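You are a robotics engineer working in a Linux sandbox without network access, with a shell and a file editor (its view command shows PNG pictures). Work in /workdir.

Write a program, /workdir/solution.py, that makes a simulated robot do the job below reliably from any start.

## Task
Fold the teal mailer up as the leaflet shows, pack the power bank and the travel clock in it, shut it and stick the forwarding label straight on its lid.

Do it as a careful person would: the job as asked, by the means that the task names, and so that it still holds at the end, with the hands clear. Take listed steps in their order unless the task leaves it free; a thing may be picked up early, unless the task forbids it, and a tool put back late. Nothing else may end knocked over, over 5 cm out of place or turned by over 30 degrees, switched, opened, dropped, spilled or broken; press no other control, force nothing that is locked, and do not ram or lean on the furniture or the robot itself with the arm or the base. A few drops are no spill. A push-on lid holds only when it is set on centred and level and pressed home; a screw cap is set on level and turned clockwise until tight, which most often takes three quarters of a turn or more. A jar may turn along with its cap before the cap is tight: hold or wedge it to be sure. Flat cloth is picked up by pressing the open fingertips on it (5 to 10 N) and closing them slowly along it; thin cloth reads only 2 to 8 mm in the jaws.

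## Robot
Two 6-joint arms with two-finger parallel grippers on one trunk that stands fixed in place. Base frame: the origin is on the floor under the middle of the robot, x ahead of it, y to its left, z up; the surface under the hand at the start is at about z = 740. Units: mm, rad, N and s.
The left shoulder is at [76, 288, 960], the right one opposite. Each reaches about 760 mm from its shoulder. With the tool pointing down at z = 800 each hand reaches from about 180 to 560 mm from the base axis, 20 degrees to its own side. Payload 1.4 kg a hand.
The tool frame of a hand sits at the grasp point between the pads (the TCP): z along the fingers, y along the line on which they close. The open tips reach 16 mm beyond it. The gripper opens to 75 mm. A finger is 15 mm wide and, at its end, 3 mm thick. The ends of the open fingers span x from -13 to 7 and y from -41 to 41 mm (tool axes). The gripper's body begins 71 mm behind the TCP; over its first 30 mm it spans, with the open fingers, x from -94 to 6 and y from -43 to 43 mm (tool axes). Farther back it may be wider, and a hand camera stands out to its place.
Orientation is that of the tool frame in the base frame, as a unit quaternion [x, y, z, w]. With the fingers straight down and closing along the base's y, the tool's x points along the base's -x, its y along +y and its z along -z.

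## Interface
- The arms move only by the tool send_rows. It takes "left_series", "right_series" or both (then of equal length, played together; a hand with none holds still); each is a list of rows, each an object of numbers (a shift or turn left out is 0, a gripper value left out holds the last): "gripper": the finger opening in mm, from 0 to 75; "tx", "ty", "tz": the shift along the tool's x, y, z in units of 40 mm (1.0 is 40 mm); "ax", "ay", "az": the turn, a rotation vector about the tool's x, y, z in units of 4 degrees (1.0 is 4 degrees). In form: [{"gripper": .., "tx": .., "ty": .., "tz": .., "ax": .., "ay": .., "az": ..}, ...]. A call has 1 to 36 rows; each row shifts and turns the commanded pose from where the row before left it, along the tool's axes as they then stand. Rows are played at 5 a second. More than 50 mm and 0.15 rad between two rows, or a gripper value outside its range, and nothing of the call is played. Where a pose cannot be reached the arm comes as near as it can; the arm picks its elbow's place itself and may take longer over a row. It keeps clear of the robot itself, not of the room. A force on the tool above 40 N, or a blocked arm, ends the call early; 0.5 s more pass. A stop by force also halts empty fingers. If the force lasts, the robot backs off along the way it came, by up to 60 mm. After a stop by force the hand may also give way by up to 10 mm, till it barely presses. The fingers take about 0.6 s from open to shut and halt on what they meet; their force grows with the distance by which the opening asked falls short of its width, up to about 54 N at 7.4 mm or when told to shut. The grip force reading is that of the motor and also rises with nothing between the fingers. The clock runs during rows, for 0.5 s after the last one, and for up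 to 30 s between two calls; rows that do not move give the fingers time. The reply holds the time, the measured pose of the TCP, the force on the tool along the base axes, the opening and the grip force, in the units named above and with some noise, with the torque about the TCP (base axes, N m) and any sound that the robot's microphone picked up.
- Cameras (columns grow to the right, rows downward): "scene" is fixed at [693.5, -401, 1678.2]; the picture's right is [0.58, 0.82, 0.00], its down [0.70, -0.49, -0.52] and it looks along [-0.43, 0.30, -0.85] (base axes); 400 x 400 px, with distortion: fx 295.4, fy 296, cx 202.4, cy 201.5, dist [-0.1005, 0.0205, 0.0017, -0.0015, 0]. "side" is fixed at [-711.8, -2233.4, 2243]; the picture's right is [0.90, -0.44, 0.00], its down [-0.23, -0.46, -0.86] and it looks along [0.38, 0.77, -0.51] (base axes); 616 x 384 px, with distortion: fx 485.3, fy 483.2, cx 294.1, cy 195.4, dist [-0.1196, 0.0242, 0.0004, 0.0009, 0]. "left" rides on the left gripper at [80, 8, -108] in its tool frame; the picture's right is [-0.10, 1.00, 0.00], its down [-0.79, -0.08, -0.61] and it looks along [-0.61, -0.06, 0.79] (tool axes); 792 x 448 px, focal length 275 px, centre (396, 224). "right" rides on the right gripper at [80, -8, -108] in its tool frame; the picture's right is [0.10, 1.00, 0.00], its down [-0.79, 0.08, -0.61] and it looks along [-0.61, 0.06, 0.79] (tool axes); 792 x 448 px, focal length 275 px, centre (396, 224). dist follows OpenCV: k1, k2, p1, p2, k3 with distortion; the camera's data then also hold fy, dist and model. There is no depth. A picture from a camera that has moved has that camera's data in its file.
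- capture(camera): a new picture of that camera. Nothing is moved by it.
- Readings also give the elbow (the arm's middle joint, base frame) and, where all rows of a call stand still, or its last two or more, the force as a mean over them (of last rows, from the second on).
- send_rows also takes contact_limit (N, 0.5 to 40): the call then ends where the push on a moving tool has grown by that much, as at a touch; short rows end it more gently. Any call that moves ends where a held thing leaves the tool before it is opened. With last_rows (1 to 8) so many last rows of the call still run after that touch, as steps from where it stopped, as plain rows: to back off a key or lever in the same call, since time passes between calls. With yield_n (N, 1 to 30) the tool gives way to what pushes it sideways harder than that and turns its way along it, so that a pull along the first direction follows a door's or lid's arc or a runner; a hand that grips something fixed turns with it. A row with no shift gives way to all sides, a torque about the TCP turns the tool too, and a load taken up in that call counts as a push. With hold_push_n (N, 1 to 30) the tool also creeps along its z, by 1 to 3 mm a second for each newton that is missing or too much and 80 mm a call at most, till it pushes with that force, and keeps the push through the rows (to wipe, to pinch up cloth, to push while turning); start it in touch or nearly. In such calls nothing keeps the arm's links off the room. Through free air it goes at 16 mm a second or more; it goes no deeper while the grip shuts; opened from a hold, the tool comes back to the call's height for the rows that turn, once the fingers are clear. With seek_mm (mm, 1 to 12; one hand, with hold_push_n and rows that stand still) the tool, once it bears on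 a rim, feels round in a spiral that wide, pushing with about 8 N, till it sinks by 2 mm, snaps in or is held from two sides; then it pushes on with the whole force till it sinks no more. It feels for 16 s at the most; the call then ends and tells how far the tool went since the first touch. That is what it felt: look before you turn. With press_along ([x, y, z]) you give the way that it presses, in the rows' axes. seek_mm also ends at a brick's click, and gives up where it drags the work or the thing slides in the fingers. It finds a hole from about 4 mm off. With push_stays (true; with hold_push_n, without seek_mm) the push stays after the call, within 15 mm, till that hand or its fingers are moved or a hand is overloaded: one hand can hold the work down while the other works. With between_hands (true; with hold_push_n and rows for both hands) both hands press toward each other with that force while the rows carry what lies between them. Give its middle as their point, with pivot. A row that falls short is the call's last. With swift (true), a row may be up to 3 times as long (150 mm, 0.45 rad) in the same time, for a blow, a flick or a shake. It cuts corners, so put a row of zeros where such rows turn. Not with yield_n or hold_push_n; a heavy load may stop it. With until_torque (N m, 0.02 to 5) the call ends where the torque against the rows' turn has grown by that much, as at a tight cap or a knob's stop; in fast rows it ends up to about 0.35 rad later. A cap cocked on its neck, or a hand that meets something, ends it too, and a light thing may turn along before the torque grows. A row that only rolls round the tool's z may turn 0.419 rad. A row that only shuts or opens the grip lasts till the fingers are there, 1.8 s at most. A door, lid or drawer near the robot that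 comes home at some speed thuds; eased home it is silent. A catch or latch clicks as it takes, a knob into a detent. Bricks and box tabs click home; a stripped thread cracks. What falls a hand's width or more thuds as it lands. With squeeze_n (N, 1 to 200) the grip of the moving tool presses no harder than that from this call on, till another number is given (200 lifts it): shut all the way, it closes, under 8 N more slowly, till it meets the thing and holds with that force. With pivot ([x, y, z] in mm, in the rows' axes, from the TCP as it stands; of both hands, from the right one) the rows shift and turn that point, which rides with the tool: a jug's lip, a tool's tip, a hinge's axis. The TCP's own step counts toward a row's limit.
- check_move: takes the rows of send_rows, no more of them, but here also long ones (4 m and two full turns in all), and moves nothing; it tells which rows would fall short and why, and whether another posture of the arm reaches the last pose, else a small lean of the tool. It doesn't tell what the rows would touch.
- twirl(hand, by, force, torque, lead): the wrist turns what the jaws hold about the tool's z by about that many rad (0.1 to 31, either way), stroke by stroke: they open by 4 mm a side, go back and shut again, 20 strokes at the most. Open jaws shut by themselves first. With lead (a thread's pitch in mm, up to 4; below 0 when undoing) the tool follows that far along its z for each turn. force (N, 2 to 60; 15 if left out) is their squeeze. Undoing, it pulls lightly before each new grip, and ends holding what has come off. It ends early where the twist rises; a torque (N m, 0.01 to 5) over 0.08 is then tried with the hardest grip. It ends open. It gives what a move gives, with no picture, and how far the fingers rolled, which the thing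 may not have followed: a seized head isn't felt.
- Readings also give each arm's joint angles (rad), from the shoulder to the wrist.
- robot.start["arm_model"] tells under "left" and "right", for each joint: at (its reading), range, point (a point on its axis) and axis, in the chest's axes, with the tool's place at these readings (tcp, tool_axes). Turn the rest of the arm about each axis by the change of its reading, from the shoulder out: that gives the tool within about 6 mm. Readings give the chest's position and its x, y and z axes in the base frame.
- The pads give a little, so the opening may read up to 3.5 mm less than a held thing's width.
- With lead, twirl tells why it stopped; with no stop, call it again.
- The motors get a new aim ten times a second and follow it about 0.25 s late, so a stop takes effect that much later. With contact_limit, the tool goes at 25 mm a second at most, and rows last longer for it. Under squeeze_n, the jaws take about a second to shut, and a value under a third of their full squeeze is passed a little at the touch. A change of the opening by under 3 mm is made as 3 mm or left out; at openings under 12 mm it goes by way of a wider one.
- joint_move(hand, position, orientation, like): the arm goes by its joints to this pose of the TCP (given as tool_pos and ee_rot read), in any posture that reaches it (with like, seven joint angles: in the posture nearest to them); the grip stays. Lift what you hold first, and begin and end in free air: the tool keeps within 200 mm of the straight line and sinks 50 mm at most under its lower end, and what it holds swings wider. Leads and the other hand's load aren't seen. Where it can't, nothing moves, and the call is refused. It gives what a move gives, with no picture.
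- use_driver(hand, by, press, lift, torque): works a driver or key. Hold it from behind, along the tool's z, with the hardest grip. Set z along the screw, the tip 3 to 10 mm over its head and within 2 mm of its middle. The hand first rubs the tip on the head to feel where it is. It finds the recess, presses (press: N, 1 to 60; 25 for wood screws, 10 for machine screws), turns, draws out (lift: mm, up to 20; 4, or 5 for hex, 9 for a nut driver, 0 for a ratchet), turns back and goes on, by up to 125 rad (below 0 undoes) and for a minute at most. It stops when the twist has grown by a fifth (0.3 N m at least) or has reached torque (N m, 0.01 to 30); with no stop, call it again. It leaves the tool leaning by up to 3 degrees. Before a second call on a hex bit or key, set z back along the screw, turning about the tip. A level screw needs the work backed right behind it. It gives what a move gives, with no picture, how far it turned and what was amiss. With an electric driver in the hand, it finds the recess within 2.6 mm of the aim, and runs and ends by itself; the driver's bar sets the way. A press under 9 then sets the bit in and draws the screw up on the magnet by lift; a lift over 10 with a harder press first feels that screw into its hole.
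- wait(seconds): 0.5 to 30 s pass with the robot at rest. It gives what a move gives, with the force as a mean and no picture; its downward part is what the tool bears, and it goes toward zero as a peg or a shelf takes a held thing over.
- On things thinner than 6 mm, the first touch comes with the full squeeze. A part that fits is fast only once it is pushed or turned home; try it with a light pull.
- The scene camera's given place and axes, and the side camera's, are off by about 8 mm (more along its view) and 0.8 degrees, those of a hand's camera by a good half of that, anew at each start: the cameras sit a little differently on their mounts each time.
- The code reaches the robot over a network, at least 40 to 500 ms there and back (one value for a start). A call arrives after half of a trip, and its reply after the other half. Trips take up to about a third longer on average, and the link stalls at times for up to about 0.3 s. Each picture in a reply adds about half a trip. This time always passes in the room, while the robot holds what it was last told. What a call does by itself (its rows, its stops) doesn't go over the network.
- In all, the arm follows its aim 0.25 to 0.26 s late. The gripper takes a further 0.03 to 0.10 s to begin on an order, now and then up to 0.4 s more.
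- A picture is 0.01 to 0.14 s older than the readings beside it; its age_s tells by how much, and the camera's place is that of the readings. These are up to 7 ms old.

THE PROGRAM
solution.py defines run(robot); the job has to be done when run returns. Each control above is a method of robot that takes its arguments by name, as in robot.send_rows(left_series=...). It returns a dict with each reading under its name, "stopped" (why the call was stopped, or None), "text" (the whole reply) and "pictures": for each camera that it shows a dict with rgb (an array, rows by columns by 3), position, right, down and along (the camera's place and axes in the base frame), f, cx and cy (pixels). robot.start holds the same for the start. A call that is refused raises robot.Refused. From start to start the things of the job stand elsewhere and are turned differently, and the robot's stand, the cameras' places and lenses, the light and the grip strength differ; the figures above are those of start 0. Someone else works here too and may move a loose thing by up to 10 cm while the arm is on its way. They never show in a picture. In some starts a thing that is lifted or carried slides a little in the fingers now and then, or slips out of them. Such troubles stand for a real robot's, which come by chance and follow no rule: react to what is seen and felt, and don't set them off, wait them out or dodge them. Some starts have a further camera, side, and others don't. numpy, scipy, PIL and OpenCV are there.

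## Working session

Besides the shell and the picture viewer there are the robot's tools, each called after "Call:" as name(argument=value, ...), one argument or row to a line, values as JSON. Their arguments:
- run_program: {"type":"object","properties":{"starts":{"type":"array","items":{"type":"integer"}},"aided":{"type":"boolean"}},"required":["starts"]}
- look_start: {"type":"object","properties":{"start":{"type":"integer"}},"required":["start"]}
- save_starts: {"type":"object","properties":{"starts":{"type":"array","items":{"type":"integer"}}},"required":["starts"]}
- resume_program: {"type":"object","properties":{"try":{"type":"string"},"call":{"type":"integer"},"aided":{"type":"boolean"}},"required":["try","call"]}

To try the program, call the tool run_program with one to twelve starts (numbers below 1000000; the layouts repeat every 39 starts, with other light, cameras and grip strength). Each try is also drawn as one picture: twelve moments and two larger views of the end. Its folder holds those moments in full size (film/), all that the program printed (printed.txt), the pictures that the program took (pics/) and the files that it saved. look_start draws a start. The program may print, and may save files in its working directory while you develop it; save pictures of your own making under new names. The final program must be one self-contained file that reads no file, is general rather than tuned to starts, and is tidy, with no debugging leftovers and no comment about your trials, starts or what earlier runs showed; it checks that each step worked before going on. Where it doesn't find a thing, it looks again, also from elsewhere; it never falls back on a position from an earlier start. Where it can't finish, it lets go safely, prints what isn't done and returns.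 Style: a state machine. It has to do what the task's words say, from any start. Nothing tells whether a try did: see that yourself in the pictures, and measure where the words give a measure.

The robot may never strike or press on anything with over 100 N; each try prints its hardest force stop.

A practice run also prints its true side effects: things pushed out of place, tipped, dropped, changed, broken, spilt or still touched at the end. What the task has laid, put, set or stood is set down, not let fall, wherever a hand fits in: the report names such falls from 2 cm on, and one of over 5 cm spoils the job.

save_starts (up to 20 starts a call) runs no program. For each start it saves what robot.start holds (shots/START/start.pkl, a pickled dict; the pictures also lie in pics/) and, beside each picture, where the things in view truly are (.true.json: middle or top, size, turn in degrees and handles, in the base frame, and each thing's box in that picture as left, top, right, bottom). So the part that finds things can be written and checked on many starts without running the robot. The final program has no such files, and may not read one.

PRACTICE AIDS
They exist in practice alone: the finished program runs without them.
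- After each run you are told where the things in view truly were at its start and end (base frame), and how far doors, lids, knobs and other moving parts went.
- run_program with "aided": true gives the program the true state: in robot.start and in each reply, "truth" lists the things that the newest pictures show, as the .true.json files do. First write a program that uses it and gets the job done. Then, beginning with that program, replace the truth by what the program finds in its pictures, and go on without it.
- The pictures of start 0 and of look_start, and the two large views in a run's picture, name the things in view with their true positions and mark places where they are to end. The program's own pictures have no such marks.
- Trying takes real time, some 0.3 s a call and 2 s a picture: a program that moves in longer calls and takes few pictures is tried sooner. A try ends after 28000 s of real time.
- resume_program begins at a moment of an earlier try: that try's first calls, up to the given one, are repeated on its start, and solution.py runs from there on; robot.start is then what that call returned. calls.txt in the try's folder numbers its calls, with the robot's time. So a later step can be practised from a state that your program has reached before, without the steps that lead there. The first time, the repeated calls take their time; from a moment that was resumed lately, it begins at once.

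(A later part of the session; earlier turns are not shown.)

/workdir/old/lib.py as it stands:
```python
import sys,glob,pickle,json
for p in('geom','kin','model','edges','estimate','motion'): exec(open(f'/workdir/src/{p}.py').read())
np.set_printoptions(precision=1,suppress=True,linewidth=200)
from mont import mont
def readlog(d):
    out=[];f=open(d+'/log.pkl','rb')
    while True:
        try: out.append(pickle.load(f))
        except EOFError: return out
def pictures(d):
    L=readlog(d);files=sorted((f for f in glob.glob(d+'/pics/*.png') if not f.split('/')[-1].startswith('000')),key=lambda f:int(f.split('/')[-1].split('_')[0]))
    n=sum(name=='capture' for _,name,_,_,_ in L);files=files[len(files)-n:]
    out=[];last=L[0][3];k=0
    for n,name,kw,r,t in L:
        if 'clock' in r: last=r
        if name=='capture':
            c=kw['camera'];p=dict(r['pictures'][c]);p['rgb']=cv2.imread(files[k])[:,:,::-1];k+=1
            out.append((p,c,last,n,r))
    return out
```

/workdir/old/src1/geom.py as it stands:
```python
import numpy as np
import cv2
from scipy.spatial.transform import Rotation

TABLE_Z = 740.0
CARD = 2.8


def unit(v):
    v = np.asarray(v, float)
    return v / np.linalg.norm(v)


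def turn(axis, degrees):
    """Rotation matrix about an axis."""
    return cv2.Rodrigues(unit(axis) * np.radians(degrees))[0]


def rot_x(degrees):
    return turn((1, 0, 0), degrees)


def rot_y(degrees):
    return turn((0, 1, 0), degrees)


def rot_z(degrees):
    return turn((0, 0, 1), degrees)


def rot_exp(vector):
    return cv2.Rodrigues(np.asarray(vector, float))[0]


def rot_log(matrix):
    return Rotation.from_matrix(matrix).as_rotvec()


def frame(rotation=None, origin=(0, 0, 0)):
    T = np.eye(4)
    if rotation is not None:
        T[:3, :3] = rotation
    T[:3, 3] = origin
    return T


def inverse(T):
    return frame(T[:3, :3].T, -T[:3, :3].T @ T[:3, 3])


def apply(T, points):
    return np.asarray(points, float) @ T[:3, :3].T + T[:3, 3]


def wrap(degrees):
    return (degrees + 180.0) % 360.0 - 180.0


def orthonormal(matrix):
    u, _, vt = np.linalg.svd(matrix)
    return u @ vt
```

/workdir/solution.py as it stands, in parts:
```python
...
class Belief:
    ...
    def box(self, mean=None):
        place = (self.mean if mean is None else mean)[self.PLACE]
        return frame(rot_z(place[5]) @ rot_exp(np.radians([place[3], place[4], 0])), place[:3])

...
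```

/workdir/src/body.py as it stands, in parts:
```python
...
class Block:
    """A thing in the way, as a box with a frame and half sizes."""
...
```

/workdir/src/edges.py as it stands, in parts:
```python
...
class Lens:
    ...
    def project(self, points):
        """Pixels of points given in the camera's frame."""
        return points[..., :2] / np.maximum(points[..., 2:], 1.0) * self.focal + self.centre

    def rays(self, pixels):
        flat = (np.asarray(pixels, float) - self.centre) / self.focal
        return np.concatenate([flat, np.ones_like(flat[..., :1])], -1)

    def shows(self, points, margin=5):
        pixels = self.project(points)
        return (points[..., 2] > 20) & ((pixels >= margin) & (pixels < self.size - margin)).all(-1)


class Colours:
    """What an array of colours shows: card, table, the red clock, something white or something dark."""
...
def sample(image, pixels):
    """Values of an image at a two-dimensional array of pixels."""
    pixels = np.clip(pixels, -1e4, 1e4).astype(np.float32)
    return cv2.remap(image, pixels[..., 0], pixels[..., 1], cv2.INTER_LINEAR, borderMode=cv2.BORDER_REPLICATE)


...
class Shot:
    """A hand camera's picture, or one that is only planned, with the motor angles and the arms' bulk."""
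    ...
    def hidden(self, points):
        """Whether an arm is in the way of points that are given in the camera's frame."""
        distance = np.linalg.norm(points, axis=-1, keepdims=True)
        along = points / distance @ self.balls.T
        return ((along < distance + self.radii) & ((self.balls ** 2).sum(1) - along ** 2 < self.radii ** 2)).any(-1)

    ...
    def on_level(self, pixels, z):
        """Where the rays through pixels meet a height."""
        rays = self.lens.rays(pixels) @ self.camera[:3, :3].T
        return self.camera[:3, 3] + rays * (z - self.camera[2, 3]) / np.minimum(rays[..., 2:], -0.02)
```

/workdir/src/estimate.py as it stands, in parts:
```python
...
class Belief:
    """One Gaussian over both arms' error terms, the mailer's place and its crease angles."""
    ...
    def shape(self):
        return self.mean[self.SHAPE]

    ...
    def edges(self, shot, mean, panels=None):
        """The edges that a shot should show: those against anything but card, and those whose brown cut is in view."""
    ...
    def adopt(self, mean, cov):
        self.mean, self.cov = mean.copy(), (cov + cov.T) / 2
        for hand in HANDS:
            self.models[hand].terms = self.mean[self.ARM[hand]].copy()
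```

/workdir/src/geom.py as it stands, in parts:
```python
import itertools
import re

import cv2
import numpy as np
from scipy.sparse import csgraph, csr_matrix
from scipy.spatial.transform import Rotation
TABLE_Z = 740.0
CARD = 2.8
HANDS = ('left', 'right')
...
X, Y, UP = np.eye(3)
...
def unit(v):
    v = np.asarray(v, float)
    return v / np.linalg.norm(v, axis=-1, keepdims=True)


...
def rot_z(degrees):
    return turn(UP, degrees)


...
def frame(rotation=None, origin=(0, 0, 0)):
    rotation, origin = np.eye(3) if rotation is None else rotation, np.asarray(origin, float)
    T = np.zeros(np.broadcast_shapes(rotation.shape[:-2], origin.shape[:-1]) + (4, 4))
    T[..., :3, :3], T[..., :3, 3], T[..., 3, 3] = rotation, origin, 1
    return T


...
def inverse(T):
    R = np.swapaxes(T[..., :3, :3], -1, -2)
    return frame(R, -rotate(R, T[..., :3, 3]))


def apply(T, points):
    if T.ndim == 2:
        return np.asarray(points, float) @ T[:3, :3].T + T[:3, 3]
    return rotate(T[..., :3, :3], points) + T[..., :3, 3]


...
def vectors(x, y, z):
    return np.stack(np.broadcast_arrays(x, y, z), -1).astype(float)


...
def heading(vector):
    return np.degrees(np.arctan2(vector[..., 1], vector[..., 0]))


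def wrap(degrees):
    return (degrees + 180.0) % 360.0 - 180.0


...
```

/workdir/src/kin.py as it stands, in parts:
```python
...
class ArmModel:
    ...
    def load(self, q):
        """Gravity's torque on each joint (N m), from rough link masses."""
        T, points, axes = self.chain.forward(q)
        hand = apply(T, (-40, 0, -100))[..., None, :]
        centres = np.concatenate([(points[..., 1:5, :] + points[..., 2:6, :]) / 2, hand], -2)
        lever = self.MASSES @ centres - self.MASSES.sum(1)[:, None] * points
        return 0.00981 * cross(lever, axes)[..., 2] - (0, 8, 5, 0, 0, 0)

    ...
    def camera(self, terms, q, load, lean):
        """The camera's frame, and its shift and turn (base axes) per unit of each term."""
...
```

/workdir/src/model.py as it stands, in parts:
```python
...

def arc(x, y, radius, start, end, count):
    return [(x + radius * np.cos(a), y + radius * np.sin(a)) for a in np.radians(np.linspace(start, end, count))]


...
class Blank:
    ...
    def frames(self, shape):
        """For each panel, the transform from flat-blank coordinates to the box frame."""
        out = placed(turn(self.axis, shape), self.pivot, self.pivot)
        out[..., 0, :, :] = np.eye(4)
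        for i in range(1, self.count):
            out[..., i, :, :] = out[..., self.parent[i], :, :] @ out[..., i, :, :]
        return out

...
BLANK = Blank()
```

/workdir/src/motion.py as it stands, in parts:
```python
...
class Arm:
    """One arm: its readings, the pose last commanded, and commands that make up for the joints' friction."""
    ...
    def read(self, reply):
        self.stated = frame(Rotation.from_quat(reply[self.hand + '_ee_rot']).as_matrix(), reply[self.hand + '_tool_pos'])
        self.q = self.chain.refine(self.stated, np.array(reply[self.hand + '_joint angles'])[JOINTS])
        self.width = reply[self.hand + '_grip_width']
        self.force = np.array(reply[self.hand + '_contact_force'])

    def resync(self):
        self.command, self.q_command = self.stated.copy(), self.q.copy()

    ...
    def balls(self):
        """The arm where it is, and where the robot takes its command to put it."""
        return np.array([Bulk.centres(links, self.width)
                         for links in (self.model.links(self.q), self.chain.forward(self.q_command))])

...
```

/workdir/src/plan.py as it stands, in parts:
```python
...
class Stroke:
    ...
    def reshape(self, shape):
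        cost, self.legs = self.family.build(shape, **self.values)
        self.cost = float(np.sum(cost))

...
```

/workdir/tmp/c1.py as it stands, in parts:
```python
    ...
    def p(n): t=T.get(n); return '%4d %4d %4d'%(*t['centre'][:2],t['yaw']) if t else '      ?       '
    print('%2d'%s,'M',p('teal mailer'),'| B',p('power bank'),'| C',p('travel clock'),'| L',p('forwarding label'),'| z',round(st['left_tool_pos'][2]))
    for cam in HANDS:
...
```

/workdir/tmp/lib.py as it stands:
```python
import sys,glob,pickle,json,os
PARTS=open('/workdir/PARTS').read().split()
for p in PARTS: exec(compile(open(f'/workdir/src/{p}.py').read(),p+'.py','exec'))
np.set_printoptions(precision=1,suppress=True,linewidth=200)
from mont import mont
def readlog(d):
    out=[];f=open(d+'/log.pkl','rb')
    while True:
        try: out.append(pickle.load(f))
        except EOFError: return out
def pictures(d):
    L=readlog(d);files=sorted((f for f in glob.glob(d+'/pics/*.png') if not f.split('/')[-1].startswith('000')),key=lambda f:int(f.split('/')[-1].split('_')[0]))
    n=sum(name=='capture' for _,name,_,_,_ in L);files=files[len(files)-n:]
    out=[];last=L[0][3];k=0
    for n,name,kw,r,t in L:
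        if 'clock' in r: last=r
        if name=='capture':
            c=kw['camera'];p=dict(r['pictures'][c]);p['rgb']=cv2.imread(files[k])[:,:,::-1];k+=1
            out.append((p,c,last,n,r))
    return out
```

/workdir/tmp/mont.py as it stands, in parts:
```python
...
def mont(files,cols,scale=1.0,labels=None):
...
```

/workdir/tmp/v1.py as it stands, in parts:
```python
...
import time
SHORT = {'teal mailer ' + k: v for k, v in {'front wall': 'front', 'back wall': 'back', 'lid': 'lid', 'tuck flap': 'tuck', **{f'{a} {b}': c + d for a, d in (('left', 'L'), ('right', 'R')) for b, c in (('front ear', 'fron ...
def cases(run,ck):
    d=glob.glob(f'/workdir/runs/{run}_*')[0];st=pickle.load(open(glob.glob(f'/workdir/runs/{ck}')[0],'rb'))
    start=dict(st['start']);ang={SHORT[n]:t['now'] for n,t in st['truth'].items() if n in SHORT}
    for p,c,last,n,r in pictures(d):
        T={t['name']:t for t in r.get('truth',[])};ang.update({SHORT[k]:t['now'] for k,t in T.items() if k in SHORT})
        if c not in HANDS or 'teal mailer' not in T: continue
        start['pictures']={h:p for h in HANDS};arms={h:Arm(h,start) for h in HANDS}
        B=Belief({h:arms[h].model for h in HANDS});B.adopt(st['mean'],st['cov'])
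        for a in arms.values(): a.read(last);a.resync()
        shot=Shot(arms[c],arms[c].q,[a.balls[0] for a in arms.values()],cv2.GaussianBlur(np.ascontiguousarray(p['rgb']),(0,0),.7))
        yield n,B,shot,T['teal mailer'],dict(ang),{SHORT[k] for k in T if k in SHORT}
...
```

```bash
cd /workdir; cat > src/sight.py <<'E'


# ---------------------------------------------------------------- finding things

def cover(shots, shape, guesses):
    """The place (x, y, yaw) at which the mailer best covers the card in some pictures, sought from guesses."""
    outlines = [apply(panel, np.c_[outline, np.zeros(len(outline))])
                for panel, outline in zip(BLANK.frames(shape), BLANK.outlines)]
    corners, ends = np.concatenate(outlines), np.cumsum([len(outline) for outline in outlines])[:-1]
    evidence = []
    for shot in shots:
        colours = Colours(shot.image[::4, ::4])
        pixels = 4 * np.moveaxis(np.indices(colours.card.shape)[::-1], 0, -1)
        plain = ~colours.dark & ~shot.hidden(600 * shot.lens.rays(pixels))
        evidence.append(np.where(colours.card, 1.0, -1.0 * plain))

    def misfit(place):
        world, total = apply(box_at(place), corners), 0.0
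        for shot, signs in zip(shots, evidence):
            mask = np.zeros(signs.shape, np.uint8)
            for polygon in np.split(np.clip(4 * shot.pixels(world), -2e4, 2e4).astype(np.int32), ends):
                cv2.fillPoly(mask, [polygon], 1, shift=4)
            total -= signs[mask > 0].sum()
        return total
    simplex = np.r_[np.zeros((1, 3)), np.diag([30, 30, 12])]
    fits = [minimize(misfit, guess, method='Nelder-Mead', options=dict(initial_simplex=guess + simplex, maxfev=70))
            for guess in sorted(guesses, key=misfit)[:5]]
    return min(fits, key=lambda fit: fit.fun).x


class Thing:
    """A flat thing with rounded corners, known by its colour and size. Its pose is that of its underside."""
    WAYS = np.array(arc(0, 0, 1, 0, 345, 24))

    def __init__(self, name, size, colour, rounding):
        self.name, self.half, self.colour, self.pose = name, np.array(size) / 2, colour, None
        outline = np.sign(self.WAYS + 1e-9) * (self.half[:2] - rounding) + rounding * self.WAYS
        self.points = np.array([np.c_[outline, np.full(len(outline), z)] for z in (size[2], 0)])

    @property
    def block(self):
        return Block(self.pose @ frame(None, self.half * UP), self.half)

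    def find(self, shot, z, around):
        """Seek it at a height, with some kind of colour around it. Gives its doubt (mm) and pose for each match."""
        colours, matches = Colours(shot.image), []
        mask = cv2.morphologyEx(getattr(colours, self.colour).astype(np.uint8), cv2.MORPH_CLOSE, np.ones((5, 5)))
        for contour in cv2.findContours(mask, cv2.RETR_EXTERNAL, cv2.CHAIN_APPROX_NONE)[0]:
            if len(contour) < 40:
                continue
            contour = contour[:, 0]
            level = shot.on_level(contour, z + 2 * self.half[2])
            middle, size, _ = cv2.minAreaRect(level[:, :2].astype(np.float32))
            if not 0.3 < np.prod(size) / np.prod(2 * self.half[:2]) < 3.5 or np.hypot(*middle) > 1000:
                continue
            extents = contour @ self.WAYS.T
            beyond = contour[extents.argmax(0)] + 4 * self.WAYS
            depth = apply(inverse(shot.camera), (*middle, z))[2]
            points = depth * shot.lens.rays(beyond)
            plain = shot.lens.shows(points, 1) & ~shot.hidden(points)
            columns, rows = beyond[plain].astype(int).T
            if plain.sum() >= 14 and getattr(colours, around)[rows, columns].mean() > 0.25:
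                matches.append(self.match(shot, (*middle, z), extents.max(0) + 0.5, plain, depth / shot.lens.focal[0]))
        return [match for match in matches if match]

    def match(self, shot, middle, extents, plain, scale):
        """Fit its outline to a patch's extents. Its sides may or may not be part of the patch."""
        def pose(place):
            return frame(rot_z(place[2]), (place[0], place[1], middle[2]))

        def misses(place):
            reach = (shot.pixels(apply(pose(place), self.points)) @ self.WAYS.T).max(1)
            top, whole = reach[0], reach.max(0)
            return scale * (np.clip(extents, top, whole) - extents + 0.1 * (whole - extents))[plain]
        fit = min((least_squares(misses, (*middle[:2], yaw), loss='soft_l1', max_nfev=20) for yaw in (0, 60, 120)),
                  key=lambda fit: fit.cost)
        miss = np.sqrt(np.mean(fit.fun ** 2))
        return (miss + scale + 0.1 * (~plain).sum(), pose(fit.x)) if miss < 1.5 + 0.8 * scale else None


class Ground:
    """Where the table is bare. Its near and right edges are open; whatever else bounds it is taken to be tall."""
    CELL, CORNER = 6.0, np.array([60.0, -780.0])

    def __init__(self, shots, panels, blocks):
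        cells = np.moveaxis(np.indices((150, 260)), 0, -1) * self.CELL + self.CORNER
        points = vectors(cells[..., 0], cells[..., 1], TABLE_Z)
        bare = np.zeros(cells.shape[:2], bool)
        for shot in shots:
            seen = apply(inverse(shot.camera), points)
            bare |= shot.lens.shows(seen) & Colours(sample(shot.image, shot.lens.project(seen))).table & ~shot.hidden(seen)
        bare = ndimage.binary_opening(bare, iterations=2)
        covered = (BLANK.gaps(panels, points.reshape(-1, 3)).min(0) < 15).reshape(bare.shape)
        for block in blocks:
            covered |= block.gaps(points) < 45
        near = int(np.percentile(bare[:, 50:210].argmax(0), 25))
        right = int(np.median(bare[near + 10:near + 60].argmax(1)))
        self.near, self.right = self.CORNER + self.CELL * np.array([near, right])
        free = ndimage.binary_closing(bare | covered, iterations=3)
        free[:near + 8], free[:, :right + 10] = free[near + 8], free[:, [right + 10]]
        self.room = self.CELL * ndimage.distance_transform_edt(ndimage.binary_fill_holes(free))

    def gaps(self, points):
        cell = np.clip(np.round((points[..., :2] - self.CORNER) / self.CELL), 0, np.subtract(self.room.shape, 1)).astype(int)
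        return self.room[cell[..., 0], cell[..., 1]] - self.CELL

    def support(self, points):
        """How far points are from the table's open edges."""
        return np.minimum(points[..., 0] - self.near, points[..., 1] - self.right)
E
python3 - <<'E'
s=open('src/geom.py').read()
s=s.replace("import itertools\nimport re\n","import enum\nimport itertools\nimport re\nfrom collections import Counter\n").replace("from scipy.sparse","from scipy import ndimage\nfrom scipy.optimize import least_squares, minimize\nfrom scipy.sparse")
open('src/geom.py','w').write(s)
s=open('src/model.py').read()
s=s.replace("def arc(x,",'''def box_at(places):
    """The box frame for places (x, y, yaw) on the table."""
    x, y, yaw = np.moveaxis(np.asarray(places, float), -1, 0)
    return frame(rot_z(yaw), vectors(x, y, TABLE_Z + CARD / 2))


def arc(x,''')
open('src/model.py','w').write(s)
E
echo geom kin model body edges estimate sight motion plan strokes > PARTS
cat > tmp/v2.py <<'E'
from v1 import *
TH=[(Thing('power bank',(46,88,17),'white',6),740,'table'),(Thing('travel clock',(54,72,18),'red',4),740,'table'),(Thing('forwarding label',(70,100,0),'white',0),815,'dark')]
for s in (39,48,51,68):
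    d=f'/workdir/runs/093_start{s}';st=pickle.load(open(d+'/ck_cal.pkl','rb'));T=st['truth'];start=dict(st['start']);shots=[]
    off=st['mean'][Belief.PLACE][[0,1,5]]-[*T['teal mailer']['centre'][:2],T['teal mailer']['yaw']];print(s,off)
    for p,c,last,n,r in pictures(d):
        if c not in HANDS: continue
        start['pictures']={h:p for h in HANDS};arms={h:Arm(h,start) for h in HANDS}
        B=Belief({h:arms[h].model for h in HANDS});B.adopt(st['mean'],st['cov'])
        for a in arms.values(): a.read(last);a.resync()
        shot=Shot(arms[c],arms[c].q,[a.balls[0] for a in arms.values()],cv2.GaussianBlur(np.ascontiguousarray(p['rgb']),(0,0),.7));shots.append(shot)
        now={t['name']:t for t in r['truth']};t0=time.time();out=[]
        for th,z,ar in TH:
            t=now.get(th.name,T[th.name]);M=B.box()@inverse(box_at([*T['teal mailer']['centre'][:2],T['teal mailer']['yaw']]))
            out.append(th.name.split()[1][0]+('*' if th.name in now else ' ')+' '.join('%.1f %s %+.0f'%(q,(P[:2,3]-apply(M,t['centre'])[:2]).round(),wrap(2*(heading(P[:,0])-t['yaw']-off[2]-90*(z>800)))/2) for q,P in th.find(shot,z,ar)).ljust(24))
        print(' ',n,c[0],*out,'%.2f'%(time.time()-t0))
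    t0=time.time();print(cover(shots[:1],np.zeros(17),np.array(list(itertools.product(range(280,540,60),range(-120,220,60),range(0,360,30))),float)),B.mean[B.PLACE],time.time()-t0)
E
cd tmp; python3 v2.py
```

```text
39 [-7.6 -6.3 -1.2]
  4 l b*                         c*                         l*3.0 [0. 1.] -1           0.12
  5 r b*2.1 [-2.  2.] -0         c*2.5 [-9. -1.] -0         l*                         0.18
  10 l b*                         c*2.8 [-5. 14.] -6         l*                         0.07
  13 l b*                         c*                         l*                         0.03
  16 l b*                         c*2.0 [-5.  4.] -2         l*                         0.17
  19 l b*                         c*                         l*                         0.03
  22 l b*                         c*2.9 [-1. 13.] -0         l*                         0.11
  26 r b*                         c*                         l*                         0.16
  29 r b*                         c*                         l*                         0.07
  32 r b*5.4 [ 86. 515.] -51      c*                         l*                         0.07
  35 r b*3.9 [  4. -17.] +55      c*2.0 [-4. 11.] -5         l*                         0.14
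  38 r b*                         c*                         l*                         0.08
  41 r b*2.4 [ 8. -3.] -3         c*                         l*                         0.11
  44 r b*                         c*2.1 [-1. -5.] +9         l*                         0.07
  46 l b*                         c*                         l*                         0.03
[282.6  28.4 288.3] [282.4  20.7 741.4  -0.   -0.  -72.2] 0.5749621391296387
48 [-2.1  3.3  0.8]
  4 l b*3.4 [ 4. -2.] -1         c*3.4 [-4. 13.] +13        l*                         0.16
  5 r b*4.3 [-14.   0.] -33      c*                         l*3.4 [-10. -14.] -4       0.24
  10 l b*                         c*3.8 [-6. 20.] +83        l*                         0.06
  13 l b*                         c*                         l*                         0.06
  16 l b*3.9 [  2. -16.] +16      c*3.2 [-6. 16.] +15        l*                         0.13
  19 l b*2.0 [-3. -3.] -1         c*                         l*                         0.19
  22 l b*                         c*                         l*                         0.09
  26 r b*                         c*2.4 [-5.  6.] -3         l*                         0.13
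  29 r b*                         c*                         l*                         0.06
  32 r b*2.1 [-4.  4.] +2         c*2.5 [-7. 11.] -16        l*4.1 [34. 10.] -42        0.17
  35 r b*                         c*                         l*                         0.06
  38 r b*                         c*                         l*                         0.02
  41 r b*1.8 [-7. -0.] +2         c*                         l*                         0.06
  43 r b*1.9 [-7. -6.] -3         c*1.5 [-7. -2.] -2         l*                         0.10
  45 l b*                         c*                         l*                         0.03
[482.4 -64.7 259.5] [ 476.9  -66.7  741.4   -0.    -0.  -102.2] 0.4939603805541992
51 [ -4.8 -14.8  -3. ]
  4 l b*3.5 [-4.  7.] +3         c*3.6 [-12.  21.] -13      l*                         0.25
  5 r b*1.9 [-5. -1.] -1         c*2.9 [-9. -4.] +1         l*                         0.24
  10 l b*2.2 [-1. -2.] -4         c*                         l*                         0.10
  13 l b*                         c*                         l*                         0.18
  16 l b*3.1 [1. 1.] -3           c*2.5 [-3.  7.] -10        l*                         0.09
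  19 l b*2.7 [  2. -16.] +1       c*                         l*                         0.11
  22 l b*1.7 [-2. -1.] -2         c*                         l*                         0.14
  26 r b*                         c*1.7 [-9.  5.] +1         l*                         0.13
  29 r b*                         c*                         l*                         0.16
  32 r b*                         c*1.7 [-9.  1.] -0         l*                         0.15
  35 r b*                         c*                         l*                         0.06
  38 r b*                         c*1.9 [-8.  0.] -1         l*                         0.13
  41 r b*1.2 [ 1. -4.] +1         c*1.7 [ -1. -10.] -9       l*                         0.10
  43 r b*                         c*1.6 [ 0. -3.] -2         l*                         0.05
  45 l b*                         c*                         l*1.7 [-0. -3.] -0         0.05
[281.9 -35.9 259.2] [ 283.2  -39.8  741.4   -0.     0.  -101. ] 0.3861854076385498
68 [-3.1  2.7  0.3]
  4 l b*                         c*3.0 [-11.  21.] +8       l*                         0.10
  5 r b*2.3 [-2. -2.] -2         c*2.2 [-5. -4.] -0         l*2.9 [ -1. -12.] -2       0.16
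  10 l b*3.1 [-2.  5.] -5         c*3.1 [-3.  5.] -1         l*                         0.29
  13 l b*                         c*2.2 [-7.  4.] -10        l*                         0.10
  16 l b*                         c*                         l*                         0.02
  19 l b*                         c*2.7 [-8. 14.] +80        l*                         0.09
  22 l b*                         c*1.8 [-2.  1.] -9         l*                         0.11
  26 r b*                         c*                         l*                         0.02
  29 r b*2.5 [-2. 10.] +1         c*                         l*                         0.06
  32 r b*                         c*                         l*1.4 [ 2. -3.] -1         0.05
  35 r b*                         c*                         l*                         0.07
  38 r b*                         c*                         l*                         0.02
  41 r b*2.2 [2. 2.] +2           c*                         l*                         0.14
  43 r b*                         c*1.6 [ -2. -10.] -8       l*                         0.09
  45 l b*                         c*4.3 [-2. 25.] -61        l*                         0.09
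[331.6   0.  255.5] [ 331.9   -8.3  741.4   -0.    -0.  -103.7] 0.20087051391601562
```

```bash
cd /workdir/tmp; cat > v3.py <<'E'
from v1 import *
ims=[]
for s,ns in ((39,(41,44,46)),(48,(41,43,45)),(68,(41,43,45))):
    d=f'/workdir/runs/093_start{s}'
    for p,c,last,n,r in pictures(d):
        if n in ns:
            name=['power bank','travel clock','forwarding label'][ns.index(n)];t=[t for t in r['truth'] if t['name']==name][0]
            im=cv2.GaussianBlur(np.ascontiguousarray(p['rgb']),(0,0),.7);C=Colours(im);m=np.zeros_like(im);m[C.white]=255;m[C.red]=(255,0,0);m[C.table]=(120,100,0);m[C.card]=(0,120,120);m[C.dark]=(0,0,90)
            ims.append(np.vstack([im[:250,246:546],m[:250,246:546]])[...,::-1].copy())
cv2.imwrite('a.png',mont(ims,5,1.2))
E
python3 v3.py
```

```text
(no output)
```

View /workdir/tmp/a.png

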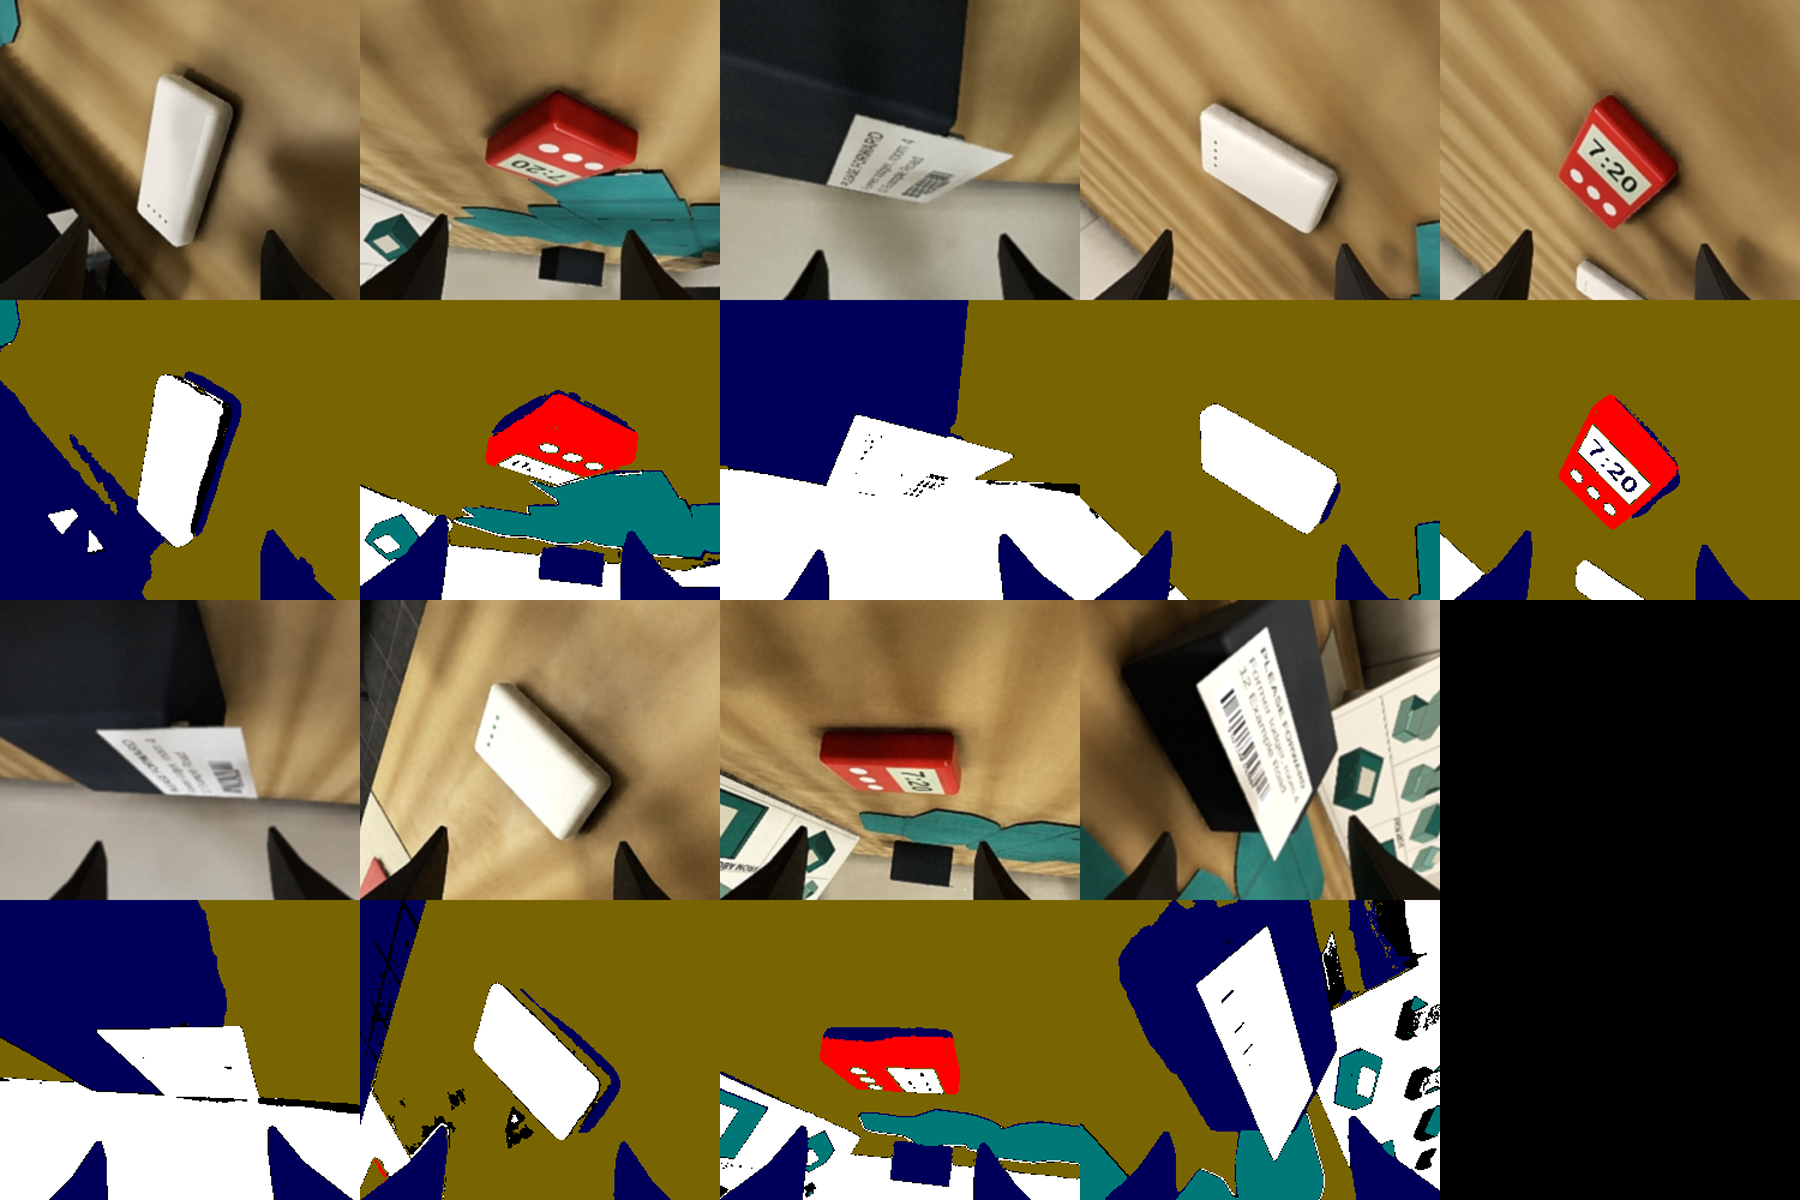

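```bash
cd /workdir; python3 - <<'E'
s=open('src/sight.py').read()
a=s.index('    def __init__(self, name, size, colour, rounding):');b=s.index('class Ground:')
s=s[:a]+'''    def __init__(self, name, size, colour, rounding):
        self.name, self.half, self.colour, self.pose = name, np.array(size) / 2, colour, None
        outline, bevel = np.sign(self.WAYS + 1e-9) * (self.half[:2] - rounding) + rounding * self.WAYS, rounding / 2
        self.rings = np.array([vectors(*(outline - inset * self.WAYS).T, z)
                               for inset, z in ((bevel, size[2]), (0, size[2] - bevel), (0, bevel))])

    @property
    def block(self):
        return Block(self.pose @ frame(None, self.half * UP), self.half)

    def find(self, shot, z, around):
        """Seek it at a height, with some kind of colour around it. Gives its doubt (mm) and pose for each match."""
        colours, matches = Colours(shot.image), []
        own = getattr(colours, self.colour)
        near = cv2.dilate(own.astype(np.uint8), np.ones((15, 15))) > 0
        mask = cv2.morphologyEx((own | colours.white & near).astype(np.uint8), cv2.MORPH_CLOSE, np.ones((5, 5)))
        for contour in cv2.findContours(mask, cv2.RETR_EXTERNAL, cv2.CHAIN_APPROX_NONE)[0]:
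            contour = contour[:, 0]
            middle, size, _ = cv2.minAreaRect(shot.on_level(contour, z + 2 * self.half[2])[:, :2].astype(np.float32))
            middle = np.array([*middle, z])
            if len(contour) < 40 or not 0.3 < np.prod(size) / np.prod(2 * self.half[:2]) < 3.5:
                continue
            extents = contour @ self.WAYS.T
            beyond = contour[extents.argmax(0)] + 4 * self.WAYS
            depth, steepness = apply(inverse(shot.camera), middle)[2], unit(shot.camera[:3, 3] - middle)[2]
            points = depth * shot.lens.rays(beyond)
            plain = shot.lens.shows(points, 1) & ~shot.hidden(points)
            columns, rows = beyond[plain].astype(int).T
            if steepness > 0.35 and plain.sum() >= 14 and getattr(colours, around)[rows, columns].mean() > 0.25:
                scale = depth / shot.lens.focal[0]
                miss, pose = self.match(shot, middle, extents.max(0) + 0.5, plain, scale)
                if miss < 1.5 + 0.8 * scale:
                    matches.append(((miss + scale + 0.15 * (~plain).sum()) / steepness ** 2, pose))
        return matches

    def match(self, shot, middle, extents, plain, scale):
        """Fit its outline to a patch's extents. Its sides may or may not be part of the patch."""
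        def pose(place):
            return frame(rot_z(place[2]), (place[0], place[1], middle[2]))

        def misses(place):
            reach = (shot.pixels(apply(pose(place), self.rings)) @ self.WAYS.T).max(1)
            top, whole = reach[:2].max(0), reach.max(0)
            return scale * (np.clip(extents, top, whole) - extents + 0.1 * (whole - extents))[plain]
        fit = min((least_squares(misses, (*middle[:2], yaw), loss='soft_l1', max_nfev=20) for yaw in (0, 60, 120)),
                  key=lambda fit: fit.cost)
        return np.sqrt(np.mean(fit.fun ** 2)), pose(fit.x)


'''+s[b:]
open('src/sight.py','w').write(s)
E
cd tmp; sed -i "s/'white',6)/'white',8)/; s/'red',4)/'red',7)/" v2.py; python3 v2.py | grep -v "b\*  *c\*  *l\*  *0"
```

```text
39 [-7.6 -6.3 -1.2]
  4 l b*                         c*                         l*6.2 [0. 1.] -1           0.13
  5 r b*1.6 [-2.  2.] +1         c*4.0 [-6. -1.] +0         l*                         0.17
  10 l b*                         c*7.0 [-4.  8.] -3         l*                         0.06
  16 l b*                         c*6.4 [-2. -1.] -1         l*                         0.18
  22 l b*                         c*5.3 [-1.  7.] -1         l*                         0.11
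  35 r b*                         c*8.2 [-1.  5.] -1         l*                         0.10
  41 r b*2.1 [ 7. -0.] +1         c*                         l*                         0.07
  44 r b*                         c*10.7 [-2. -1.] -7        l*                         0.07
[282.6  28.4 288.3] [282.4  20.7 741.4  -0.   -0.  -72.2] 0.5030865669250488
48 [-2.1  3.3  0.8]
  4 l b*34.7 [ 6. -6.] -4        c*18.5 [1. 3.] -0          l*                         0.16
  5 r b*18.6 [-16.  -3.] +14     c*                         l*                         0.19
  19 l b*21.4 [-1. -6.] -3        c*                         l*                         0.22
  26 r b*                         c*6.4 [-3.  3.] +0         l*                         0.14
  41 r b*2.6 [-3. -1.] -0         c*                         l*                         0.06
  43 r b*8.8 [-3. -5.] -0         c*2.8 [-3. -2.] -1         l*                         0.10
[482.4 -64.7 259.5] [ 476.9  -66.7  741.4   -0.    -0.  -102.2] 0.1953592300415039
51 [ -4.8 -14.8  -3. ]
  4 l b*22.4 [-1.  5.] -1        c*18.6 [-6. 13.] -10       l*                         0.23
  5 r b*4.1 [-2. -2.] -1         c*6.0 [-4. -3.] -0         l*                         0.26
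  10 l b*14.7 [-0. -7.] +2        c*                         l*                         0.10
  16 l b*15.3 [ 1. -4.] -3        c*6.5 [1. 2.] -2           l*                         0.08
  22 l b*15.6 [ 0. -5.] +2        c*                         l*                         0.14
  26 r b*                         c*6.5 [-6.  3.] -0         l*                         0.14
  32 r b*                         c*4.6 [-6. -1.] -1         l*                         0.15
  38 r b*                         c*11.0 [-3. -2.] -1        l*                         0.10
  41 r b*7.2 [ 0. -5.] +2         c*                         l*                         0.07
  43 r b*                         c*4.1 [-0. -3.] -0         l*                         0.05
  45 l b*                         c*                         l*4.3 [-0. -3.] -0         0.05
[281.9 -35.9 259.2] [ 283.2  -39.8  741.4   -0.     0.  -101. ] 0.404573917388916
68 [-3.1  2.7  0.3]
  4 l b*                         c*12.6 [-8. 13.] +1        l*                         0.09
  5 r b*2.9 [-0. -2.] +1         c*5.9 [-1. -4.] -0         l*19.3 [ -1. -12.] -2      0.16
  10 l b*13.6 [-3. -1.] -2        c*18.6 [-3. -1.] +0        l*                         0.29
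  13 l b*                         c*10.6 [-5.  1.] +1        l*                         0.10
  29 r b*7.9 [-1.  4.] -1         c*                         l*                         0.06
  35 r b*                         c*10.3 [-4. -1.] -3        l*                         0.06
  41 r b*1.8 [ 1. -0.] -1         c*                         l*                         0.06
  43 r b*                         c*5.4 [-1. -8.] -1         l*                         0.06
[331.6   0.  255.5] [ 331.9   -8.3  741.4   -0.    -0.  -103.7] 0.19602465629577637
```

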